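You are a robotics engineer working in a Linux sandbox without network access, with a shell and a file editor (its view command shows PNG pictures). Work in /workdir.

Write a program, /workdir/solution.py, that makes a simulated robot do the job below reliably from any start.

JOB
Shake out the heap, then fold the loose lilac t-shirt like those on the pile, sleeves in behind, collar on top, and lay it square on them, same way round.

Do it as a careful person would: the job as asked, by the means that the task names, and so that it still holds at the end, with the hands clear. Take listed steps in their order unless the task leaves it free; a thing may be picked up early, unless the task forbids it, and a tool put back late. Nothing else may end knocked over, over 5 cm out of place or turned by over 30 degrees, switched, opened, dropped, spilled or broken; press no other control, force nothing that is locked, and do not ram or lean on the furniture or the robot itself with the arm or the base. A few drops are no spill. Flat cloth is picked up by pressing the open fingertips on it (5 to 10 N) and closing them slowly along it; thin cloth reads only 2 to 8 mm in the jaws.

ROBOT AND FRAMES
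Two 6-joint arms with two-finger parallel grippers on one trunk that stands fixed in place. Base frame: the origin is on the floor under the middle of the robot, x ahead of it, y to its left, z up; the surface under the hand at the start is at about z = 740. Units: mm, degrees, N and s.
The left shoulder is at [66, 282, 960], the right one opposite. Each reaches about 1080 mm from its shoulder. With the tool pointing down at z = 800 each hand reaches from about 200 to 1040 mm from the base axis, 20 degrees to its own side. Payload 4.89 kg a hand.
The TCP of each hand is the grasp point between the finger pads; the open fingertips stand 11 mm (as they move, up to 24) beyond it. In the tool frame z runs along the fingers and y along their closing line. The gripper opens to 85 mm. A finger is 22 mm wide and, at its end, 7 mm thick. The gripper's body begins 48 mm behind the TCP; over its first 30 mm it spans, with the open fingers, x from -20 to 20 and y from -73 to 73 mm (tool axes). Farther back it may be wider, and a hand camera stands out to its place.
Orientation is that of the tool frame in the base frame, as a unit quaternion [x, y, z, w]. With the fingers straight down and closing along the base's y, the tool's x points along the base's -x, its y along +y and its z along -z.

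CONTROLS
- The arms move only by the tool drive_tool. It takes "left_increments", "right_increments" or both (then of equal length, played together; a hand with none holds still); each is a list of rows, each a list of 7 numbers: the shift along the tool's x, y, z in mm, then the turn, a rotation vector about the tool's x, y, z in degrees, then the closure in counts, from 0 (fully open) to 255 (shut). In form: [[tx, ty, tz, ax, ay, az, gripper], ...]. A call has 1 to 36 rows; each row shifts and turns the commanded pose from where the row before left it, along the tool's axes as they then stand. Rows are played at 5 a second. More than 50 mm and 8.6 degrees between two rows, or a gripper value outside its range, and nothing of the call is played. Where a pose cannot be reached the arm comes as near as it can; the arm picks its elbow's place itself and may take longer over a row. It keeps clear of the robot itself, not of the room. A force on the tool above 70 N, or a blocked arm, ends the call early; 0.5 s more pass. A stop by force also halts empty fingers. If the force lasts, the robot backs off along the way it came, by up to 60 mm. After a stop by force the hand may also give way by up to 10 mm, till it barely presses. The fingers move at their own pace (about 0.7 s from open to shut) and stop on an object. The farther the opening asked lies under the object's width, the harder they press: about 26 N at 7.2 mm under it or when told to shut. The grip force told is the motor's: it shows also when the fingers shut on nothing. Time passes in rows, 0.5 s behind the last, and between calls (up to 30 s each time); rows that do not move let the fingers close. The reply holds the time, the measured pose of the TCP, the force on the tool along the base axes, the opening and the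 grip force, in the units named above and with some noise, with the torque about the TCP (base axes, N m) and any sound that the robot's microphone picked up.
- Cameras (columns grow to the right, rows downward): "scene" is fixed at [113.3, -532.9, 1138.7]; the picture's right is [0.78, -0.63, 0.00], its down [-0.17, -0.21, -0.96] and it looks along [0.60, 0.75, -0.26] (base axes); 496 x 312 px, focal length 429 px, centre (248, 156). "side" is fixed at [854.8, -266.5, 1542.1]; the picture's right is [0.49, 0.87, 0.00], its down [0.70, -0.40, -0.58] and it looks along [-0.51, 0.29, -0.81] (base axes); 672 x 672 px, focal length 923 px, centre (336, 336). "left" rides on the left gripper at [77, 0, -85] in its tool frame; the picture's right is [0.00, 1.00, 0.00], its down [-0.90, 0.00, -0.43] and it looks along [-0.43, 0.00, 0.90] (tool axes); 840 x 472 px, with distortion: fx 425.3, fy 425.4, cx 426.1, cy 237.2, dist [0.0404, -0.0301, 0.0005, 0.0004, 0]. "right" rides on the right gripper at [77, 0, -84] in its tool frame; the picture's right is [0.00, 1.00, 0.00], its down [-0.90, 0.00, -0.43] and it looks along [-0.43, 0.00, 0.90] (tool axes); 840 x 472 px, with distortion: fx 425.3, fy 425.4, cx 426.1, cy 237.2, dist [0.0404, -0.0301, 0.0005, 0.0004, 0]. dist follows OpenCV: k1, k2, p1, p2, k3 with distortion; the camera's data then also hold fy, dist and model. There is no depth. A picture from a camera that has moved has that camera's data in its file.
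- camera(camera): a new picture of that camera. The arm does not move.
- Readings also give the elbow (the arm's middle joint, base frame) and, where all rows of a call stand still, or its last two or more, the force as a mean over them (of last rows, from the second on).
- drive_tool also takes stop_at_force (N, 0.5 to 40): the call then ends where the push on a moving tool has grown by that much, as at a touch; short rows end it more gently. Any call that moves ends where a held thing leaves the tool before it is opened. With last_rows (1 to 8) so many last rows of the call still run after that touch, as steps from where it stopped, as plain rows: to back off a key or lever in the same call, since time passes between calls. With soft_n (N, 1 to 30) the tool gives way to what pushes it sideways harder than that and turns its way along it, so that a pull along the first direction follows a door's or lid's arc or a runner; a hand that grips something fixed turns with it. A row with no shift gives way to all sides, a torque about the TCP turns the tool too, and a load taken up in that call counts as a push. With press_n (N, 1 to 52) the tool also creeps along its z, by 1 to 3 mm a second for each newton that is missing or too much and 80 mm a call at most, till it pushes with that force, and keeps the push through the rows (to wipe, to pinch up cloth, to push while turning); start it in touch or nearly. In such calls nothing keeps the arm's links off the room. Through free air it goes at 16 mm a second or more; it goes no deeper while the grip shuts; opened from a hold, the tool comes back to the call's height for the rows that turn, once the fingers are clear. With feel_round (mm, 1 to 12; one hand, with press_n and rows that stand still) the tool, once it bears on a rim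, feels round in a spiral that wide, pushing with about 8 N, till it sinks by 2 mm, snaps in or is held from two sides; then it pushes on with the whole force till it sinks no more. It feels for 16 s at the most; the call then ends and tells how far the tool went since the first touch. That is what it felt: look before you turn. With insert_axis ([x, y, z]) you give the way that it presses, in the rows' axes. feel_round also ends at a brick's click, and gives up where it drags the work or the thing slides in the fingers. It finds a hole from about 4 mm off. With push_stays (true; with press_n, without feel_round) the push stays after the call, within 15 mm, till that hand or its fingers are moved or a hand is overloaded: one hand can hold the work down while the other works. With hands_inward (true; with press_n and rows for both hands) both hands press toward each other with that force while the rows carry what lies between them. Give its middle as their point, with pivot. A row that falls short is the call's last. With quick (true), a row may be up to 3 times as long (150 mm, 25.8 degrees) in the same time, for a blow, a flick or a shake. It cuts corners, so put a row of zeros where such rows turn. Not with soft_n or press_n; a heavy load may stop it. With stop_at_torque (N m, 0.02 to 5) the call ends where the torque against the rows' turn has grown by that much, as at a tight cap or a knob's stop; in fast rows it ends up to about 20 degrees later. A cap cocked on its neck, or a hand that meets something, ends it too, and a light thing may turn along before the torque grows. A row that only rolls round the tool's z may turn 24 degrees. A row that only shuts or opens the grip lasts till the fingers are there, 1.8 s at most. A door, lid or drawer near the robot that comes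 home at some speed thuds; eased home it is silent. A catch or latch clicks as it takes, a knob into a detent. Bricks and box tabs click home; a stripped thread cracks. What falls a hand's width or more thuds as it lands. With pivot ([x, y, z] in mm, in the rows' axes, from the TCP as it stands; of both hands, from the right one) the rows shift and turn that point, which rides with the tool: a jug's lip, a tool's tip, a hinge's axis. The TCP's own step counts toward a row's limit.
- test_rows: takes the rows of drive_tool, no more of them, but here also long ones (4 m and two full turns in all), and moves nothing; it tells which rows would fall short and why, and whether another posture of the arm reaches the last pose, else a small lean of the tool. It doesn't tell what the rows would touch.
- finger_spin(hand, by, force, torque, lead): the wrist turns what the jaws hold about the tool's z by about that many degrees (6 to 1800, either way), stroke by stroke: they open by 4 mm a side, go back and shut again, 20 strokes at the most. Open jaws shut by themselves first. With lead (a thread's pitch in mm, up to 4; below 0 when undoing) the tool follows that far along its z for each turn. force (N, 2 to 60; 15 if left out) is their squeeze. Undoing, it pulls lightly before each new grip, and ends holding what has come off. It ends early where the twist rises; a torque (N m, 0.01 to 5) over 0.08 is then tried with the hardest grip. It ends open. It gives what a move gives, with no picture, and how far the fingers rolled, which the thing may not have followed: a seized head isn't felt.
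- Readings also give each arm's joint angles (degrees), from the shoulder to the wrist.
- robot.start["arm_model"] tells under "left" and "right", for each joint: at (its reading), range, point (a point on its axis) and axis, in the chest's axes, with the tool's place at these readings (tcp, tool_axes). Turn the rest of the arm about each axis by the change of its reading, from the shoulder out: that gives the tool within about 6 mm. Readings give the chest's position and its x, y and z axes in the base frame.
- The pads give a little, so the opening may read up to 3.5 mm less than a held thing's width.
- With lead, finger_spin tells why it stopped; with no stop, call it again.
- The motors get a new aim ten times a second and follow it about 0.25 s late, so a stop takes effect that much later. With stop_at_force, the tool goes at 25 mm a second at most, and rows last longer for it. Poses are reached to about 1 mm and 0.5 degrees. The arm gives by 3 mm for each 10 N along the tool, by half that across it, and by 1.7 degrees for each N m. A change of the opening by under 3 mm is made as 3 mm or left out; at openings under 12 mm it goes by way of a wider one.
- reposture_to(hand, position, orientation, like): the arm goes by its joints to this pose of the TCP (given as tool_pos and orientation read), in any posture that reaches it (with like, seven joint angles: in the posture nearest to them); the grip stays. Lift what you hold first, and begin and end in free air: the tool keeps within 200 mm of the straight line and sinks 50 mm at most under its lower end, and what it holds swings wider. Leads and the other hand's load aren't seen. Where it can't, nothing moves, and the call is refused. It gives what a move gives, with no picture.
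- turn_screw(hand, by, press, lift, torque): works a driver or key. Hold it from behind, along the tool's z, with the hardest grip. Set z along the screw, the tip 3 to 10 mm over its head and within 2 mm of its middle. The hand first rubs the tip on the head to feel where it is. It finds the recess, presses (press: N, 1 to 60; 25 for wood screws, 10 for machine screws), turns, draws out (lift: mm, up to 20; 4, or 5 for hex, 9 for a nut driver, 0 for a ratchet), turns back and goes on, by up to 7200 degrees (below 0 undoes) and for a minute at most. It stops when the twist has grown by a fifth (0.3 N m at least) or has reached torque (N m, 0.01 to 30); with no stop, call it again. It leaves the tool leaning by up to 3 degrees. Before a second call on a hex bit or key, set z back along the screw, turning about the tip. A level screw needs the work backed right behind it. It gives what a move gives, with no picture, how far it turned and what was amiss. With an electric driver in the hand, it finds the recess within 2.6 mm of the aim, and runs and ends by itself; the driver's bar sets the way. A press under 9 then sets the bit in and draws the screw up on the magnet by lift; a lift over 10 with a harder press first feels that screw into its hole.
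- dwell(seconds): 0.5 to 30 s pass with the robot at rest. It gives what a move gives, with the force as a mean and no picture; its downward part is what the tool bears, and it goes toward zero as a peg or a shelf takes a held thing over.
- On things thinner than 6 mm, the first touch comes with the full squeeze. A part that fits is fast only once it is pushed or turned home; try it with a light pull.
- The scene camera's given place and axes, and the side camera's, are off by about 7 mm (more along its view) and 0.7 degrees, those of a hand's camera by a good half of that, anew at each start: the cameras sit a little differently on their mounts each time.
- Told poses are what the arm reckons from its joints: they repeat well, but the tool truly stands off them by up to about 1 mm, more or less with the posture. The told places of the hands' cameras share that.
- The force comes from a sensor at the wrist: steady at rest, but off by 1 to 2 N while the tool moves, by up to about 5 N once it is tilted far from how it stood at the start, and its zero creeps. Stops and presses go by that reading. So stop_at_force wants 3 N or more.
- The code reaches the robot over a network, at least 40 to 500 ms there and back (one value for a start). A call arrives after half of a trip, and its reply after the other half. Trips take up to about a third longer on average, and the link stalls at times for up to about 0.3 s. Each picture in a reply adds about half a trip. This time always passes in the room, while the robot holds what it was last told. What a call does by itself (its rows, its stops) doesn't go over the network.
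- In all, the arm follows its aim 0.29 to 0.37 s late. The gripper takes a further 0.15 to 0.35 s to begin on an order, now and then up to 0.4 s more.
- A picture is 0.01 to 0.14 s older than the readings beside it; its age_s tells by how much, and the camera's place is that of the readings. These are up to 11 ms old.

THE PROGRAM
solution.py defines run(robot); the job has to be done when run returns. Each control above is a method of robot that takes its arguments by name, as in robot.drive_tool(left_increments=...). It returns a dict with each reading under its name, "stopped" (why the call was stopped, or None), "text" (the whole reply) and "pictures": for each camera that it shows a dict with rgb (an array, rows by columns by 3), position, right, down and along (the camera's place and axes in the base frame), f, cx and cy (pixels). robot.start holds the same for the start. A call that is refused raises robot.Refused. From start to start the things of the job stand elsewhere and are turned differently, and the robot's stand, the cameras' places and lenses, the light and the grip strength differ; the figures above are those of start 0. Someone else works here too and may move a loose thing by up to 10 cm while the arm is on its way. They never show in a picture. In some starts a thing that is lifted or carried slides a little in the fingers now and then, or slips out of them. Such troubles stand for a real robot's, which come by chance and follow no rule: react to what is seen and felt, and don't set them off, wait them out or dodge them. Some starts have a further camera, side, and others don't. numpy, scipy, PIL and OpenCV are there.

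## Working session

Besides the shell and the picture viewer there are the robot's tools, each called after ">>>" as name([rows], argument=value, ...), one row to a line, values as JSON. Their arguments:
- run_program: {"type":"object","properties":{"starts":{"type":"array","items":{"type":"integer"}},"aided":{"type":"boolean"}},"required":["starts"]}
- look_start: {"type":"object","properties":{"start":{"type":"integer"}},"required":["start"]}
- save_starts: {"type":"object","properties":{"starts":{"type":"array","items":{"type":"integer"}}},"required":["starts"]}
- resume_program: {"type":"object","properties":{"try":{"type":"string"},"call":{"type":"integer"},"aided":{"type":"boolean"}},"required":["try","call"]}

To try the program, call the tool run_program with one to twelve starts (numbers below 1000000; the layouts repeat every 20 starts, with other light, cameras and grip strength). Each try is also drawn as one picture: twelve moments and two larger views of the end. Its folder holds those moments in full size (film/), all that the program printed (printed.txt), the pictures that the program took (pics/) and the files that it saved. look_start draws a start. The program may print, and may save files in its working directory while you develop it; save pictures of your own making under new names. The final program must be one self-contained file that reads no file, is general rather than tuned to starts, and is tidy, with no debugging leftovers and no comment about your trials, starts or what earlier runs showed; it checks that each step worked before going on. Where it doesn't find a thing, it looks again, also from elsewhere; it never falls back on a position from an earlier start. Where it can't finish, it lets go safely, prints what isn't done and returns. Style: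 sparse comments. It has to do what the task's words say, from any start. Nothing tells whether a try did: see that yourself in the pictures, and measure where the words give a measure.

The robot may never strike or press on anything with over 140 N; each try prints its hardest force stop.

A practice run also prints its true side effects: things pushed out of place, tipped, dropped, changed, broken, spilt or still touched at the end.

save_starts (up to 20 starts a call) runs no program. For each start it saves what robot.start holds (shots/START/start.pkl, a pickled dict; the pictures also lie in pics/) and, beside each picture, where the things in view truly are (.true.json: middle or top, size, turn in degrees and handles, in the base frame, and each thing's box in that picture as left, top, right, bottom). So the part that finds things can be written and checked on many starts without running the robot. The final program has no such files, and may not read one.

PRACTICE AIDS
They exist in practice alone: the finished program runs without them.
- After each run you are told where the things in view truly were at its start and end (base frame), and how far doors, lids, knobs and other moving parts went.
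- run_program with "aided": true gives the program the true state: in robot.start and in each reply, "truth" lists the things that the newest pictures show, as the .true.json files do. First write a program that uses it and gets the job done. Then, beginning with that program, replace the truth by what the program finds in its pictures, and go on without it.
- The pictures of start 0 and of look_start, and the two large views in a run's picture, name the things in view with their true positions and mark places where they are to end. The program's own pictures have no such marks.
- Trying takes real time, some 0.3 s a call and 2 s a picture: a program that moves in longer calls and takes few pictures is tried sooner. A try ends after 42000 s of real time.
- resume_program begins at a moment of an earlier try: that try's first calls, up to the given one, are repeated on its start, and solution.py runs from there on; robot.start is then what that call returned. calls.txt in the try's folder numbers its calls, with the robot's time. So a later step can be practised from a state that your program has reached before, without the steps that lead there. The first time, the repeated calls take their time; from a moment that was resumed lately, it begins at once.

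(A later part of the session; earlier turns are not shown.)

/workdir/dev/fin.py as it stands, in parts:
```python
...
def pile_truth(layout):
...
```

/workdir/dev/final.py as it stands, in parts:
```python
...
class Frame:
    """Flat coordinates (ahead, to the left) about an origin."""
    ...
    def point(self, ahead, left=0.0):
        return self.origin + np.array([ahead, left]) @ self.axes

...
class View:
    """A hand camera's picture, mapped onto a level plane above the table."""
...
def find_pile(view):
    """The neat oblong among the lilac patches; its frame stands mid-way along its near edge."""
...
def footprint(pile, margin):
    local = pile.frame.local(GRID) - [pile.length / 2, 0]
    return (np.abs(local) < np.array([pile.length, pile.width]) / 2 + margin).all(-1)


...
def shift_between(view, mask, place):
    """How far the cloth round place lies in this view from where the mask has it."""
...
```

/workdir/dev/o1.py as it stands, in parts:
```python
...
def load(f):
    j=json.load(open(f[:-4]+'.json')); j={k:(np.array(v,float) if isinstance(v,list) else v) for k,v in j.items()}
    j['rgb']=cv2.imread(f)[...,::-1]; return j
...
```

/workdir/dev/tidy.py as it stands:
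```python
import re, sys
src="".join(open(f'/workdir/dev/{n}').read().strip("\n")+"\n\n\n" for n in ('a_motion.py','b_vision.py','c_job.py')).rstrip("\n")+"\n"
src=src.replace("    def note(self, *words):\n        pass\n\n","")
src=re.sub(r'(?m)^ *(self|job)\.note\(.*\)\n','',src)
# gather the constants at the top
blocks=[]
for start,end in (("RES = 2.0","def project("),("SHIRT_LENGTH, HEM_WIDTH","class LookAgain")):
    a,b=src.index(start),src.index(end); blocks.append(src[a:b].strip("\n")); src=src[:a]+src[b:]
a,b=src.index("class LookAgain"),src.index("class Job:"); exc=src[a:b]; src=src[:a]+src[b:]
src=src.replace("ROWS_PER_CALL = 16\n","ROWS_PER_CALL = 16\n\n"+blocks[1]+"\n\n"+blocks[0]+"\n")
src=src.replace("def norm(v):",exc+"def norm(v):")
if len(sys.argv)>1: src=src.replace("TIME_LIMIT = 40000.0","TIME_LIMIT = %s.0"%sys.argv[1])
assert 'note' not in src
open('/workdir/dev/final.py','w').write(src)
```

View /workdir/runs/028_start142/film.png

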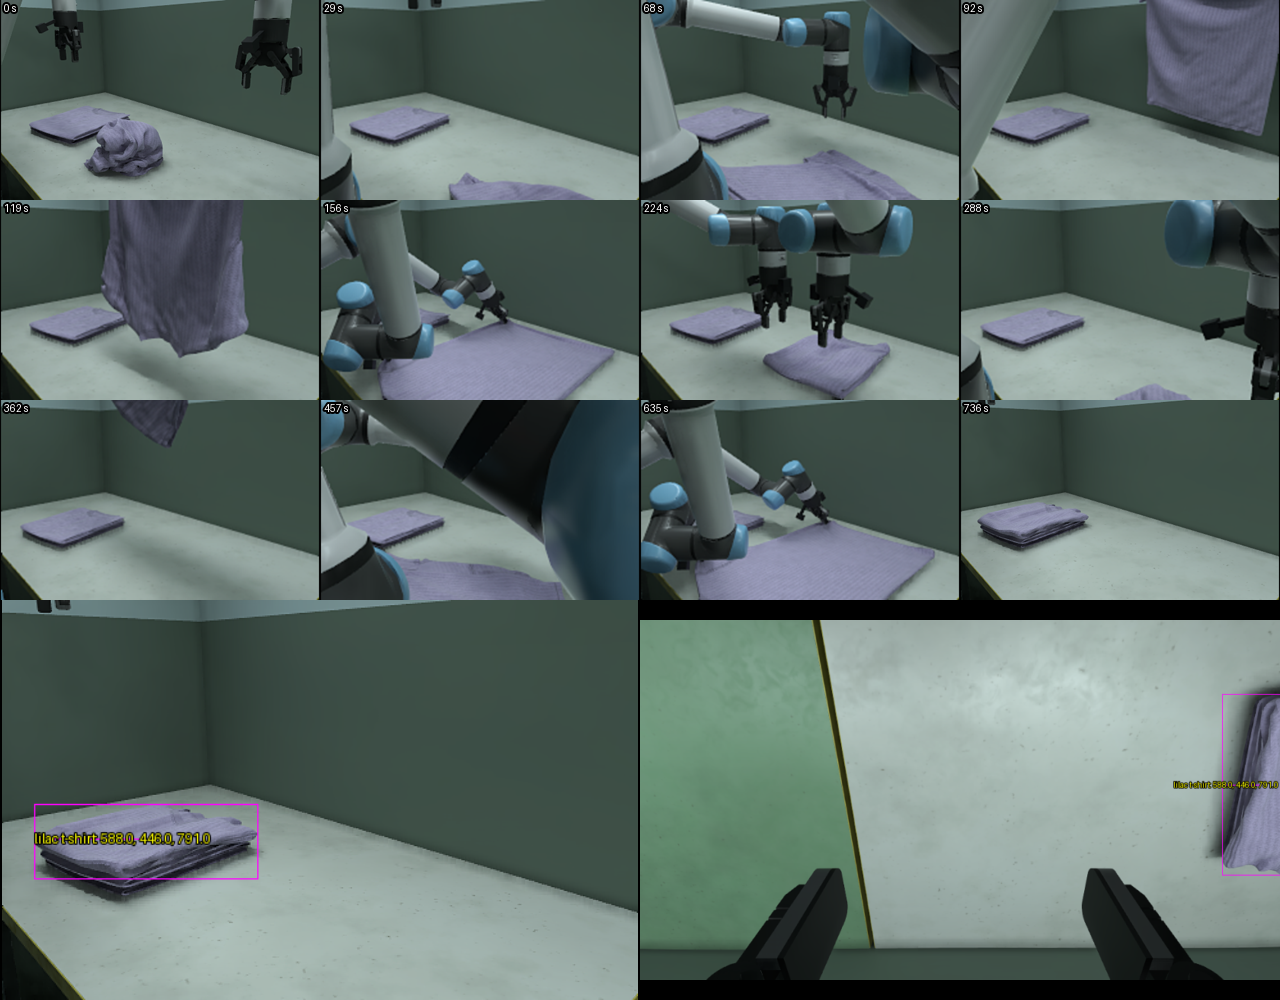

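View /workdir/runs/028_start155/film.png

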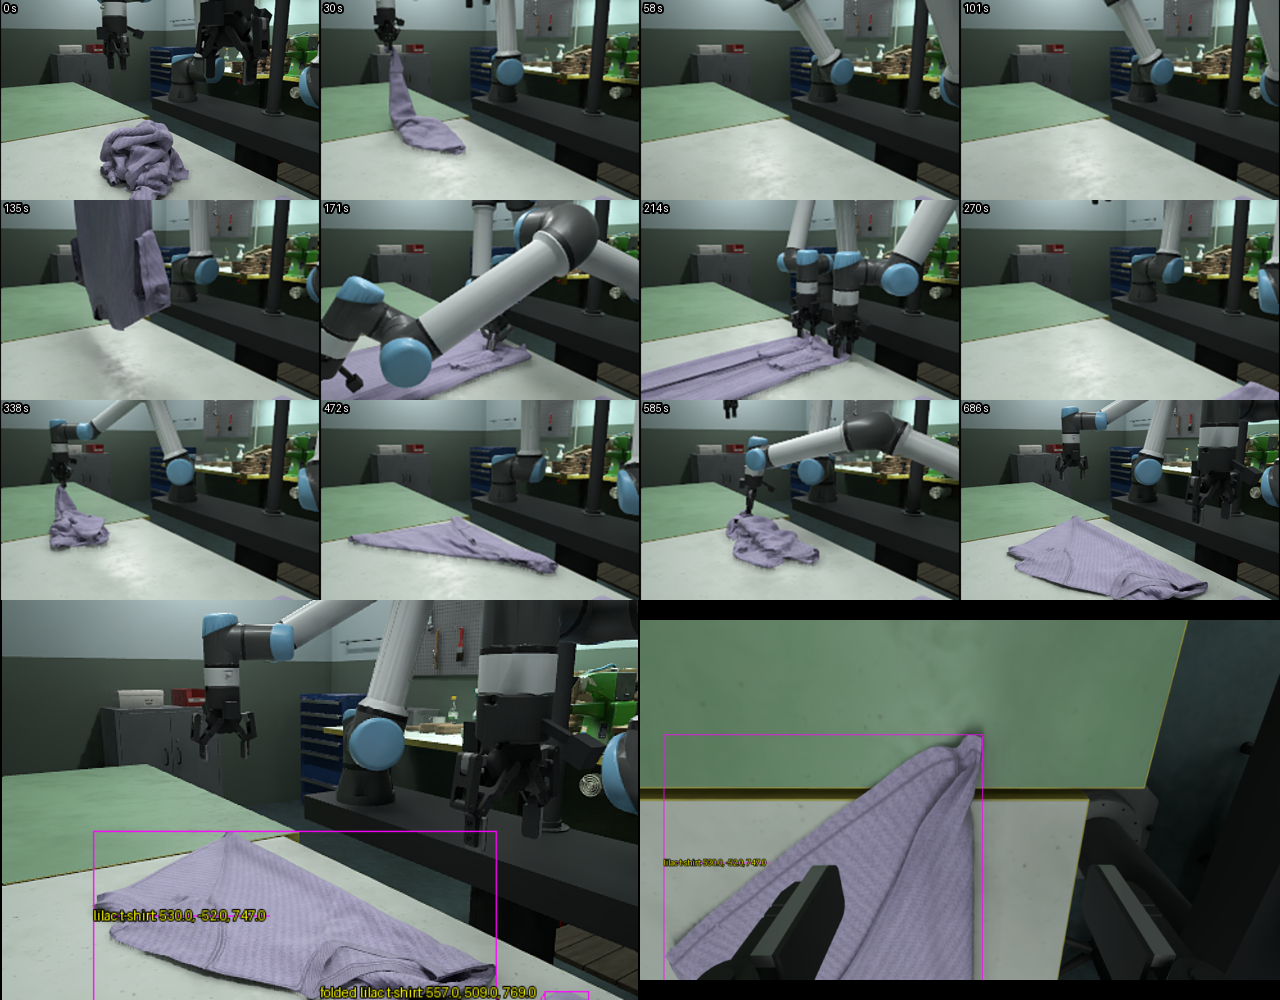

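```bash
cd /workdir/dev; sed -n 105,135p ../runs/028_start142/calls.txt | cut -c1-200; echo; tail -22 ../runs/028_start142/calls.txt | cut -c1-200; ls ../runs/028_start142/pics | grep png | tr '\n' ' ' | cut -c1-3000; grep -n "def shift_between" -A22 final.py; grep -n "def footprint" -A6 final.py; grep -n "def find_pile" -A30 final.py; grep -n "def on_fresh_look" -A40 final.py
```

```text
105 220.5 s drive_tool
106 220.6 s camera
107 220.9 s camera
108 224.2 s drive_tool
109 224.3 s camera
110 224.6 s camera
111 227.2 s drive_tool
112 228.6 s drive_tool
113 230.3 s drive_tool
114 232.2 s drive_tool
115 235.4 s drive_tool
116 239.3 s drive_tool
117 239.4 s camera
118 242.0 s drive_tool
119 244.3 s drive_tool
120 246.0 s drive_tool
121 248.1 s drive_tool
122 250.8 s drive_tool
123 250.9 s camera
124 253.7 s drive_tool
125 255.2 s drive_tool
126 256.6 s drive_tool
127 258.5 s drive_tool
128 260.6 s drive_tool
129 262.0 s drive_tool
130 264.3 s drive_tool
131 265.6 s drive_tool
132 270.3 s drive_tool
133 275.0 s drive_tool
134 277.6 s drive_tool
135 279.7 s drive_tool

325 691.9 s drive_tool
326 693.0 s drive_tool
327 696.9 s drive_tool
328 697.0 s camera
329 697.2 s camera
330 700.4 s drive_tool
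331 700.5 s camera
332 700.8 s camera
333 703.3 s drive_tool
334 704.7 s drive_tool
335 707.4 s drive_tool
336 713.0 s drive_tool
337 717.2 s drive_tool
338 721.2 s drive_tool
339 721.3 s camera
340 724.8 s drive_tool
341 726.9 s drive_tool
342 729.6 s drive_tool
343 730.9 s drive_tool
344 733.6 s drive_tool
345 733.6 s camera
346 735.6 s drive_tool
000_left.png 000_right.png 000_scene.png 000_side.png 002_left.png 003_right.png 005_left.png 006_right.png 019_left.png 039_left.png 040_right.png 043_left.png 044_right.png 062_left.png 063_right.png 066_left.png 067_right.png 085_left.png 086_right.png 089_left.png 100_left.png 101_right.png 103_right.png 114_left.png 115_right.png 117_left.png 118_right.png 127_left.png 128_right.png 133_left.png 134_right.png 137_left.png 138_right.png 146_left.png 152_left.png 168_left.png 169_right.png 180_left.png 194_left.png 211_left.png 212_right.png 215_left.png 216_right.png 230_left.png 231_right.png 233_left.png 234_right.png 249_left.png 250_right.png 253_left.png 254_right.png 269_left.png 270_right.png 280_left.png 295_left.png 296_right.png 298_left.png 299_right.png 313_left.png 314_right.png 316_left.png 317_right.png 332_left.png 333_right.png 335_left.png 345_left.png 346_right.png 348_right.png 357_left.png 358_right.png 361_left.png 362_right.png 369_left.png 370_right.png 375_left.png 376_right.png 378_left.png 379_right.png 387_left.png 393_left.png 
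421:def shift_between(view, mask, place):
422-    """How far the cloth round place lies in this view from where the mask has it."""
423-    i, j = ((place - CORNER) / RES).astype(int)
424-    half, search = 45, 55
425-    pad = half + search
426-    window = np.pad(view.seen * (2.0 * view.lilac - 1), pad)[i + search:i + pad + half, j + search:j + pad + half]
427-    before = np.pad(2.0 * mask - 1, pad, constant_values=-1)[i:i + 2 * pad, j:j + 2 * pad]
428-    if np.abs(window).mean() < 0.2:
429-        return np.zeros(2)
430-    fit = cv2.matchTemplate(before.astype(np.float32), window.astype(np.float32), cv2.TM_CCORR) / np.abs(window).sum()
431-    shifts = RES * (search - np.stack(np.indices(fit.shape), -1))
432-    return shifts.reshape(-1, 2)[np.argmax(fit - 0.002 * norm(shifts))]
433-
434-
435-def neckline(view, frame):
436-    """Contrast of the front's deep collar band, and how far to the side it lies; the frame points from the collar to the hem."""
437-    turn = np.radians(np.linspace(-62, 62, 42))
438-    shade = blur(view.shade, 1.5)
439-    shifts = np.stack(np.meshgrid(np.arange(-24, 25, 3), np.arange(-32, 33, 4)), -1).reshape(-1, 1, 2)
440-    fits = []
441-    for half_width in (70, 80, 90):
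442-        for lean in (-12, 0, 12):
443-            axes = Frame(frame.origin, frame.angle + lean).axes
379:def footprint(pile, margin):
380-    local = pile.frame.local(GRID) - [pile.length / 2, 0]
381-    return (np.abs(local) < np.array([pile.length, pile.width]) / 2 + margin).all(-1)
382-
383-
384-def outline(mask):
385-    """Points every 2 mm round the mask, counter-clockwise."""
360:def find_pile(view):
361-    """The neat oblong among the lilac patches; its frame stands mid-way along its near edge."""
362-    found = []
363-    for patch in patches(view.lilac, 60000):
364-        points = GRID[patch]
365-        centre, sides, angle = cv2.minAreaRect(points.astype(np.float32))
366-        frame = Frame(centre, wrap(angle + 90 * (sides[1] > sides[0]), 180))
367-        if patch.sum() * RES ** 2 < 0.84 * sides[0] * sides[1] or not 1.15 < max(sides) / min(sides) < 1.55:
368-            continue
369-        frame = centre_line(points, frame, -0.42 * max(sides), 0.3 * max(sides))
370-        local = frame.local(points)
371-        _, low, high = extents(local)
372-        width = np.median(high - low)
373-        across, near, far = extents(local[:, ::-1])
374-        start = np.median(near[np.abs(across) < 0.4 * width])
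375-        found.append(Pile(Frame(frame.point(start), frame.angle), np.percentile(far, 95) - start, width))
376-    return max(found, key=lambda pile: pile.frame.origin[1], default=None)
377-
378-
379-def footprint(pile, margin):
380-    local = pile.frame.local(GRID) - [pile.length / 2, 0]
381-    return (np.abs(local) < np.array([pile.length, pile.width]) / 2 + margin).all(-1)
382-
383-
384-def outline(mask):
385-    """Points every 2 mm round the mask, counter-clockwise."""
386-    contours = cv2.findContours((blur(mask, 2) > 0.5).astype(np.uint8), cv2.RETR_EXTERNAL, cv2.CHAIN_APPROX_NONE)[0]
387-    points = CORNER + RES * max(contours, key=len)[:, 0, ::-1]
388-    if cv2.contourArea(points.astype(np.float32), True) < 0:
389-        points = points[::-1]
390-    points = sum(np.roll(points, k, 0) for k in (-2, -1, 0, 1, 2)) / 5
817:    def on_fresh_look(self, step, argument, height=4):
818-        """Runs a step from a new survey, and again if the shirt was moved or slipped as it was taken up."""
819-        for _ in range(3):
820-            if self.touched:
821-                self.survey(height)
822-            try:
823-                return step(argument)
824-            except LookAgain:
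825-                continue
826-        raise Setback("the shirt could not be taken up")
827-
828-    # Folding
829-
830-    def lying(self, frame, by_right_edge=False):
831-        """The middle line, from the collar, of the shirt that lies roughly along frame; its length and its side edges."""
832-        points = GRID[self.shirt]
833-        hem = np.percentile(frame.local(points)[:, 0], 99.5)
834-        frame = centre_line(points, frame, hem - 370, hem - 40, 0 if by_right_edge else 0.5)
835-        frame = Frame(frame.point(0, self.half_body * by_right_edge), frame.angle)
836-        local = frame.local(points)
837-        start, hem = np.percentile(local[np.abs(local[:, 1]) < 110, 0], [0.1, 99.5])
838-        frame = Frame(frame.point(start), frame.angle)
839-        return frame, hem - start, extents(frame.local(points))
840-
841-    def out_at(self, edges, side, ahead):
842-        return np.interp(ahead, edges[0], edges[2] if side == "left" else -edges[1])
843-
844-    def half_widths(self):
845-        """Where the creases are to run at the shoulder and at the hem; they ease outward when the shirt is lifted."""
846-        return self.pile.width / 2 - np.array([14, 10])
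847-
848-    def arcs(self, frame, creases):
849-        """Legs that take each hand over its crease (mm from the middle line) and as far beyond it."""
850-        ways = {}
851-        for h, crease in creases.items():
852-            ahead, left = frame.local(self.arms.pos(h))
853-            radius = max(abs(left) - crease - 18, 16)
854-            ways[h] = [at(frame.point(ahead, left - np.sign(left) * radius * (1 - np.cos(t))),
855-                          14 + (4 + 0.65 * radius) * np.sin(t)) for t in np.radians([30, 60, 90, 120, 150, 180])]
856-        return [{h: way[i] for h, way in ways.items()} for i in range(6)]
857-
```

```bash
cd /workdir/dev; cat > q7.py <<'E'
import numpy as np, cv2, fin
from o1 import load
from final import *
d='../runs/028_start142/pics/'
c,t=fin.pile_truth(2); ang=[v for k,v in t.items() if 'turn' in k or 'yaw' in k][0]+90
fr=Frame(c[:2],ang); tiles=[]
for n,z in (('002',778),('146',778),('152',798),('168',778),('387',778),('393',798)):
    im=fin.top(d+n+'_left.png',fr,z); cv2.putText(im,n,(4,16),0,0.6,(0,0,0),2); tiles.append(im)
cv2.imwrite('m.png',np.vstack([np.hstack(tiles[i:i+3]) for i in (0,3)]))
v=View(load(d+'002_left.png'),30); white=v.white; pile=find_pile(v); print(pile.frame.origin,pile.frame.angle,pile.length,pile.width)
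for n in ('146','387'):
    w=View(load(d+n+'_left.png'),30,white)
    print(n,shift_between(w,footprint(pile,0),pile.frame.point(10,pile.width/2-10)))
E
timeout 200 python3 q7.py; grep -n "self.pile" final.py
```

```text
[451.92952992 412.60011621] 12.803694523658324 349.3070497175181 276.6328803967186
146 [-12.   4.]
387 [-24.   4.]
458:        self.table = self.pile = self.view = self.shirt = self.low_cloth = None
479:        return (GRID[..., 0] > self.table.near - 25) & ~footprint(self.pile, 16)
505:            self.pile = self.pile or find_pile(self.look("left", 30))
507:            if self.pile and self.table:
516:            self.overlook(self.table.near + 100, max(self.pile.frame.point(180)[1], self.middle + 400), self.middle)
519:            if pile and abs(pile.width - self.pile.width) < 15 and abs(pile.length - self.pile.length) < 20:
520:                if norm(pile.frame.origin - self.pile.frame.origin) < 160:
521:                    self.pile = pile
531:        return GRID[footprint(self.pile, 0)][:, 1].min()
534:        ahead, left = self.pile.frame.local(place)
535:        return PILE_HEIGHT * (-25 < ahead < self.pile.length + 25 and abs(left) < self.pile.width / 2 + 25)
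711:        self.middle = min(-90.0, self.pile_edge() - 60 - width / 2)
723:        frame = Frame((np.clip(330, self.table.near - 32, self.table.near - 18), min(-20, self.pile_edge() - 335)), 0)
846:        return self.pile.width / 2 - np.array([14, 10])
921:        size = self.pile.length + 25
957:        if abs(collar - fold - self.pile.length - 10) > 32 or contrast < 0.04:
987:            goal, reach = Frame(self.pile.frame.point((self.pile.length - size) / 2 + 10, -3), self.pile.frame.angle), wanted
997:        shift = shift_between(self.look("left", 30), footprint(self.pile, 0), self.pile.frame.point(10, self.pile.width / 2 - 10))
999:            self.pile = self.pile._replace(frame=Frame(self.pile.frame.origin + shift, self.pile.frame.angle))
1014:        pile = self.pile
1035:        place = self.pile.frame.point(70, 0)
1036:        self.pinch({"left": (place, self.pile.frame.angle - 90)}, 50, thickness=12, force=5, check=False)
1056:            x, y = self.table.near + 240, min(120, self.pile_edge() - 90)
```

View /workdir/dev/m.png

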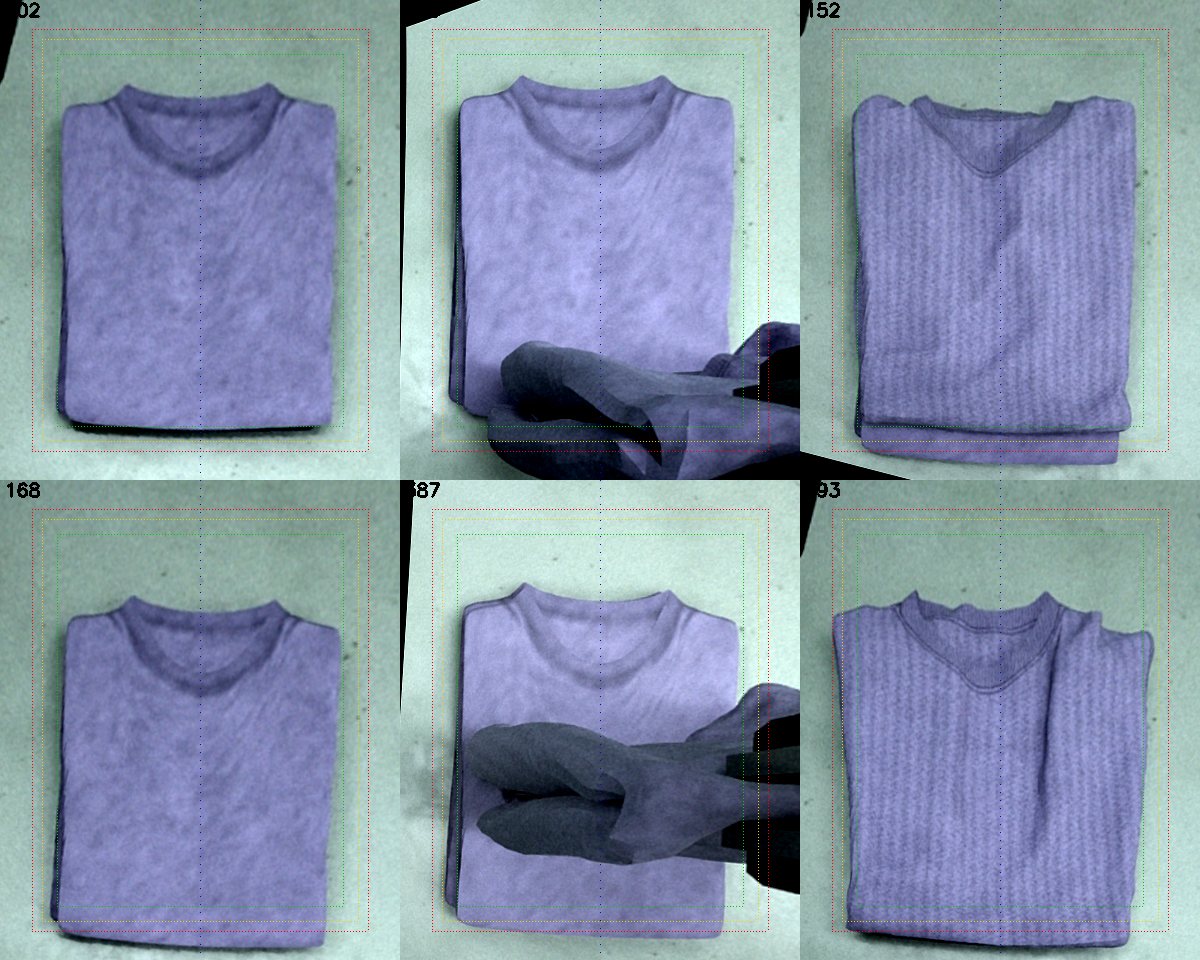

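```bash
cd /workdir/dev; python3 tidy.py; cp final.py ../solution.py; cd ..; diff dev/final_028.py solution.py; python3 -c "import solution; print(solution.TIME_LIMIT, callable(solution.run))"; grep -n "^import\|^from" solution.py; grep -n "open(\|imwrite\|pickle\|truth\|np.save\|np.load" solution.py; grep -n "print(\|#" solution.py
```

```text
21c21
< TIME_LIMIT = 19200.0
---
> TIME_LIMIT = 40000.0
40000.0 True
2:import time
3:from collections import namedtuple
5:import cv2
6:import numpy as np
7:from scipy.spatial.transform import Rotation as Rot
26:LILAC = np.array([0.10, 0.24])  # log(R/G) and log(B/G) of the cloth, less those of the table
379:def footprint(pile, margin):
471:    # Looking
479:        return (GRID[..., 0] > self.table.near - 25) & ~footprint(self.pile, 16)
531:        return GRID[footprint(self.pile, 0)][:, 1].min()
537:    # Handling
645:    # Shaking out
769:        # Fingers that close along the hem pull against the other hand's, unless both of them stand on the cloth.
791:                    # Shaken out from this sleeve, the same holds leave the other face up.
828:    # Folding
861:        # Leaning, and not stretched too far, the hem hand keeps its elbow above the arm that passes under it.
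930:        # The strip is first drawn nearer, so that the collar lands within reach and clear of the wall.
946:    # Laying it on the pile
975:        # The fold is kept taut; a hand that leans far does that by itself.
997:        shift = shift_between(self.look("left", 30), footprint(self.pile, 0), self.pile.frame.point(10, self.pile.width / 2 - 10))
1021:        self.shirt = max(found, key=lambda patch: (patch & footprint(pile, 0)).sum())
1088:            print(f"Setback: {undone}.")
1094:        print(f"Not done: the shirt does not lie neatly folded on the pile ({undone}).")
1096:        print("The shirt lies folded on the pile.")
```

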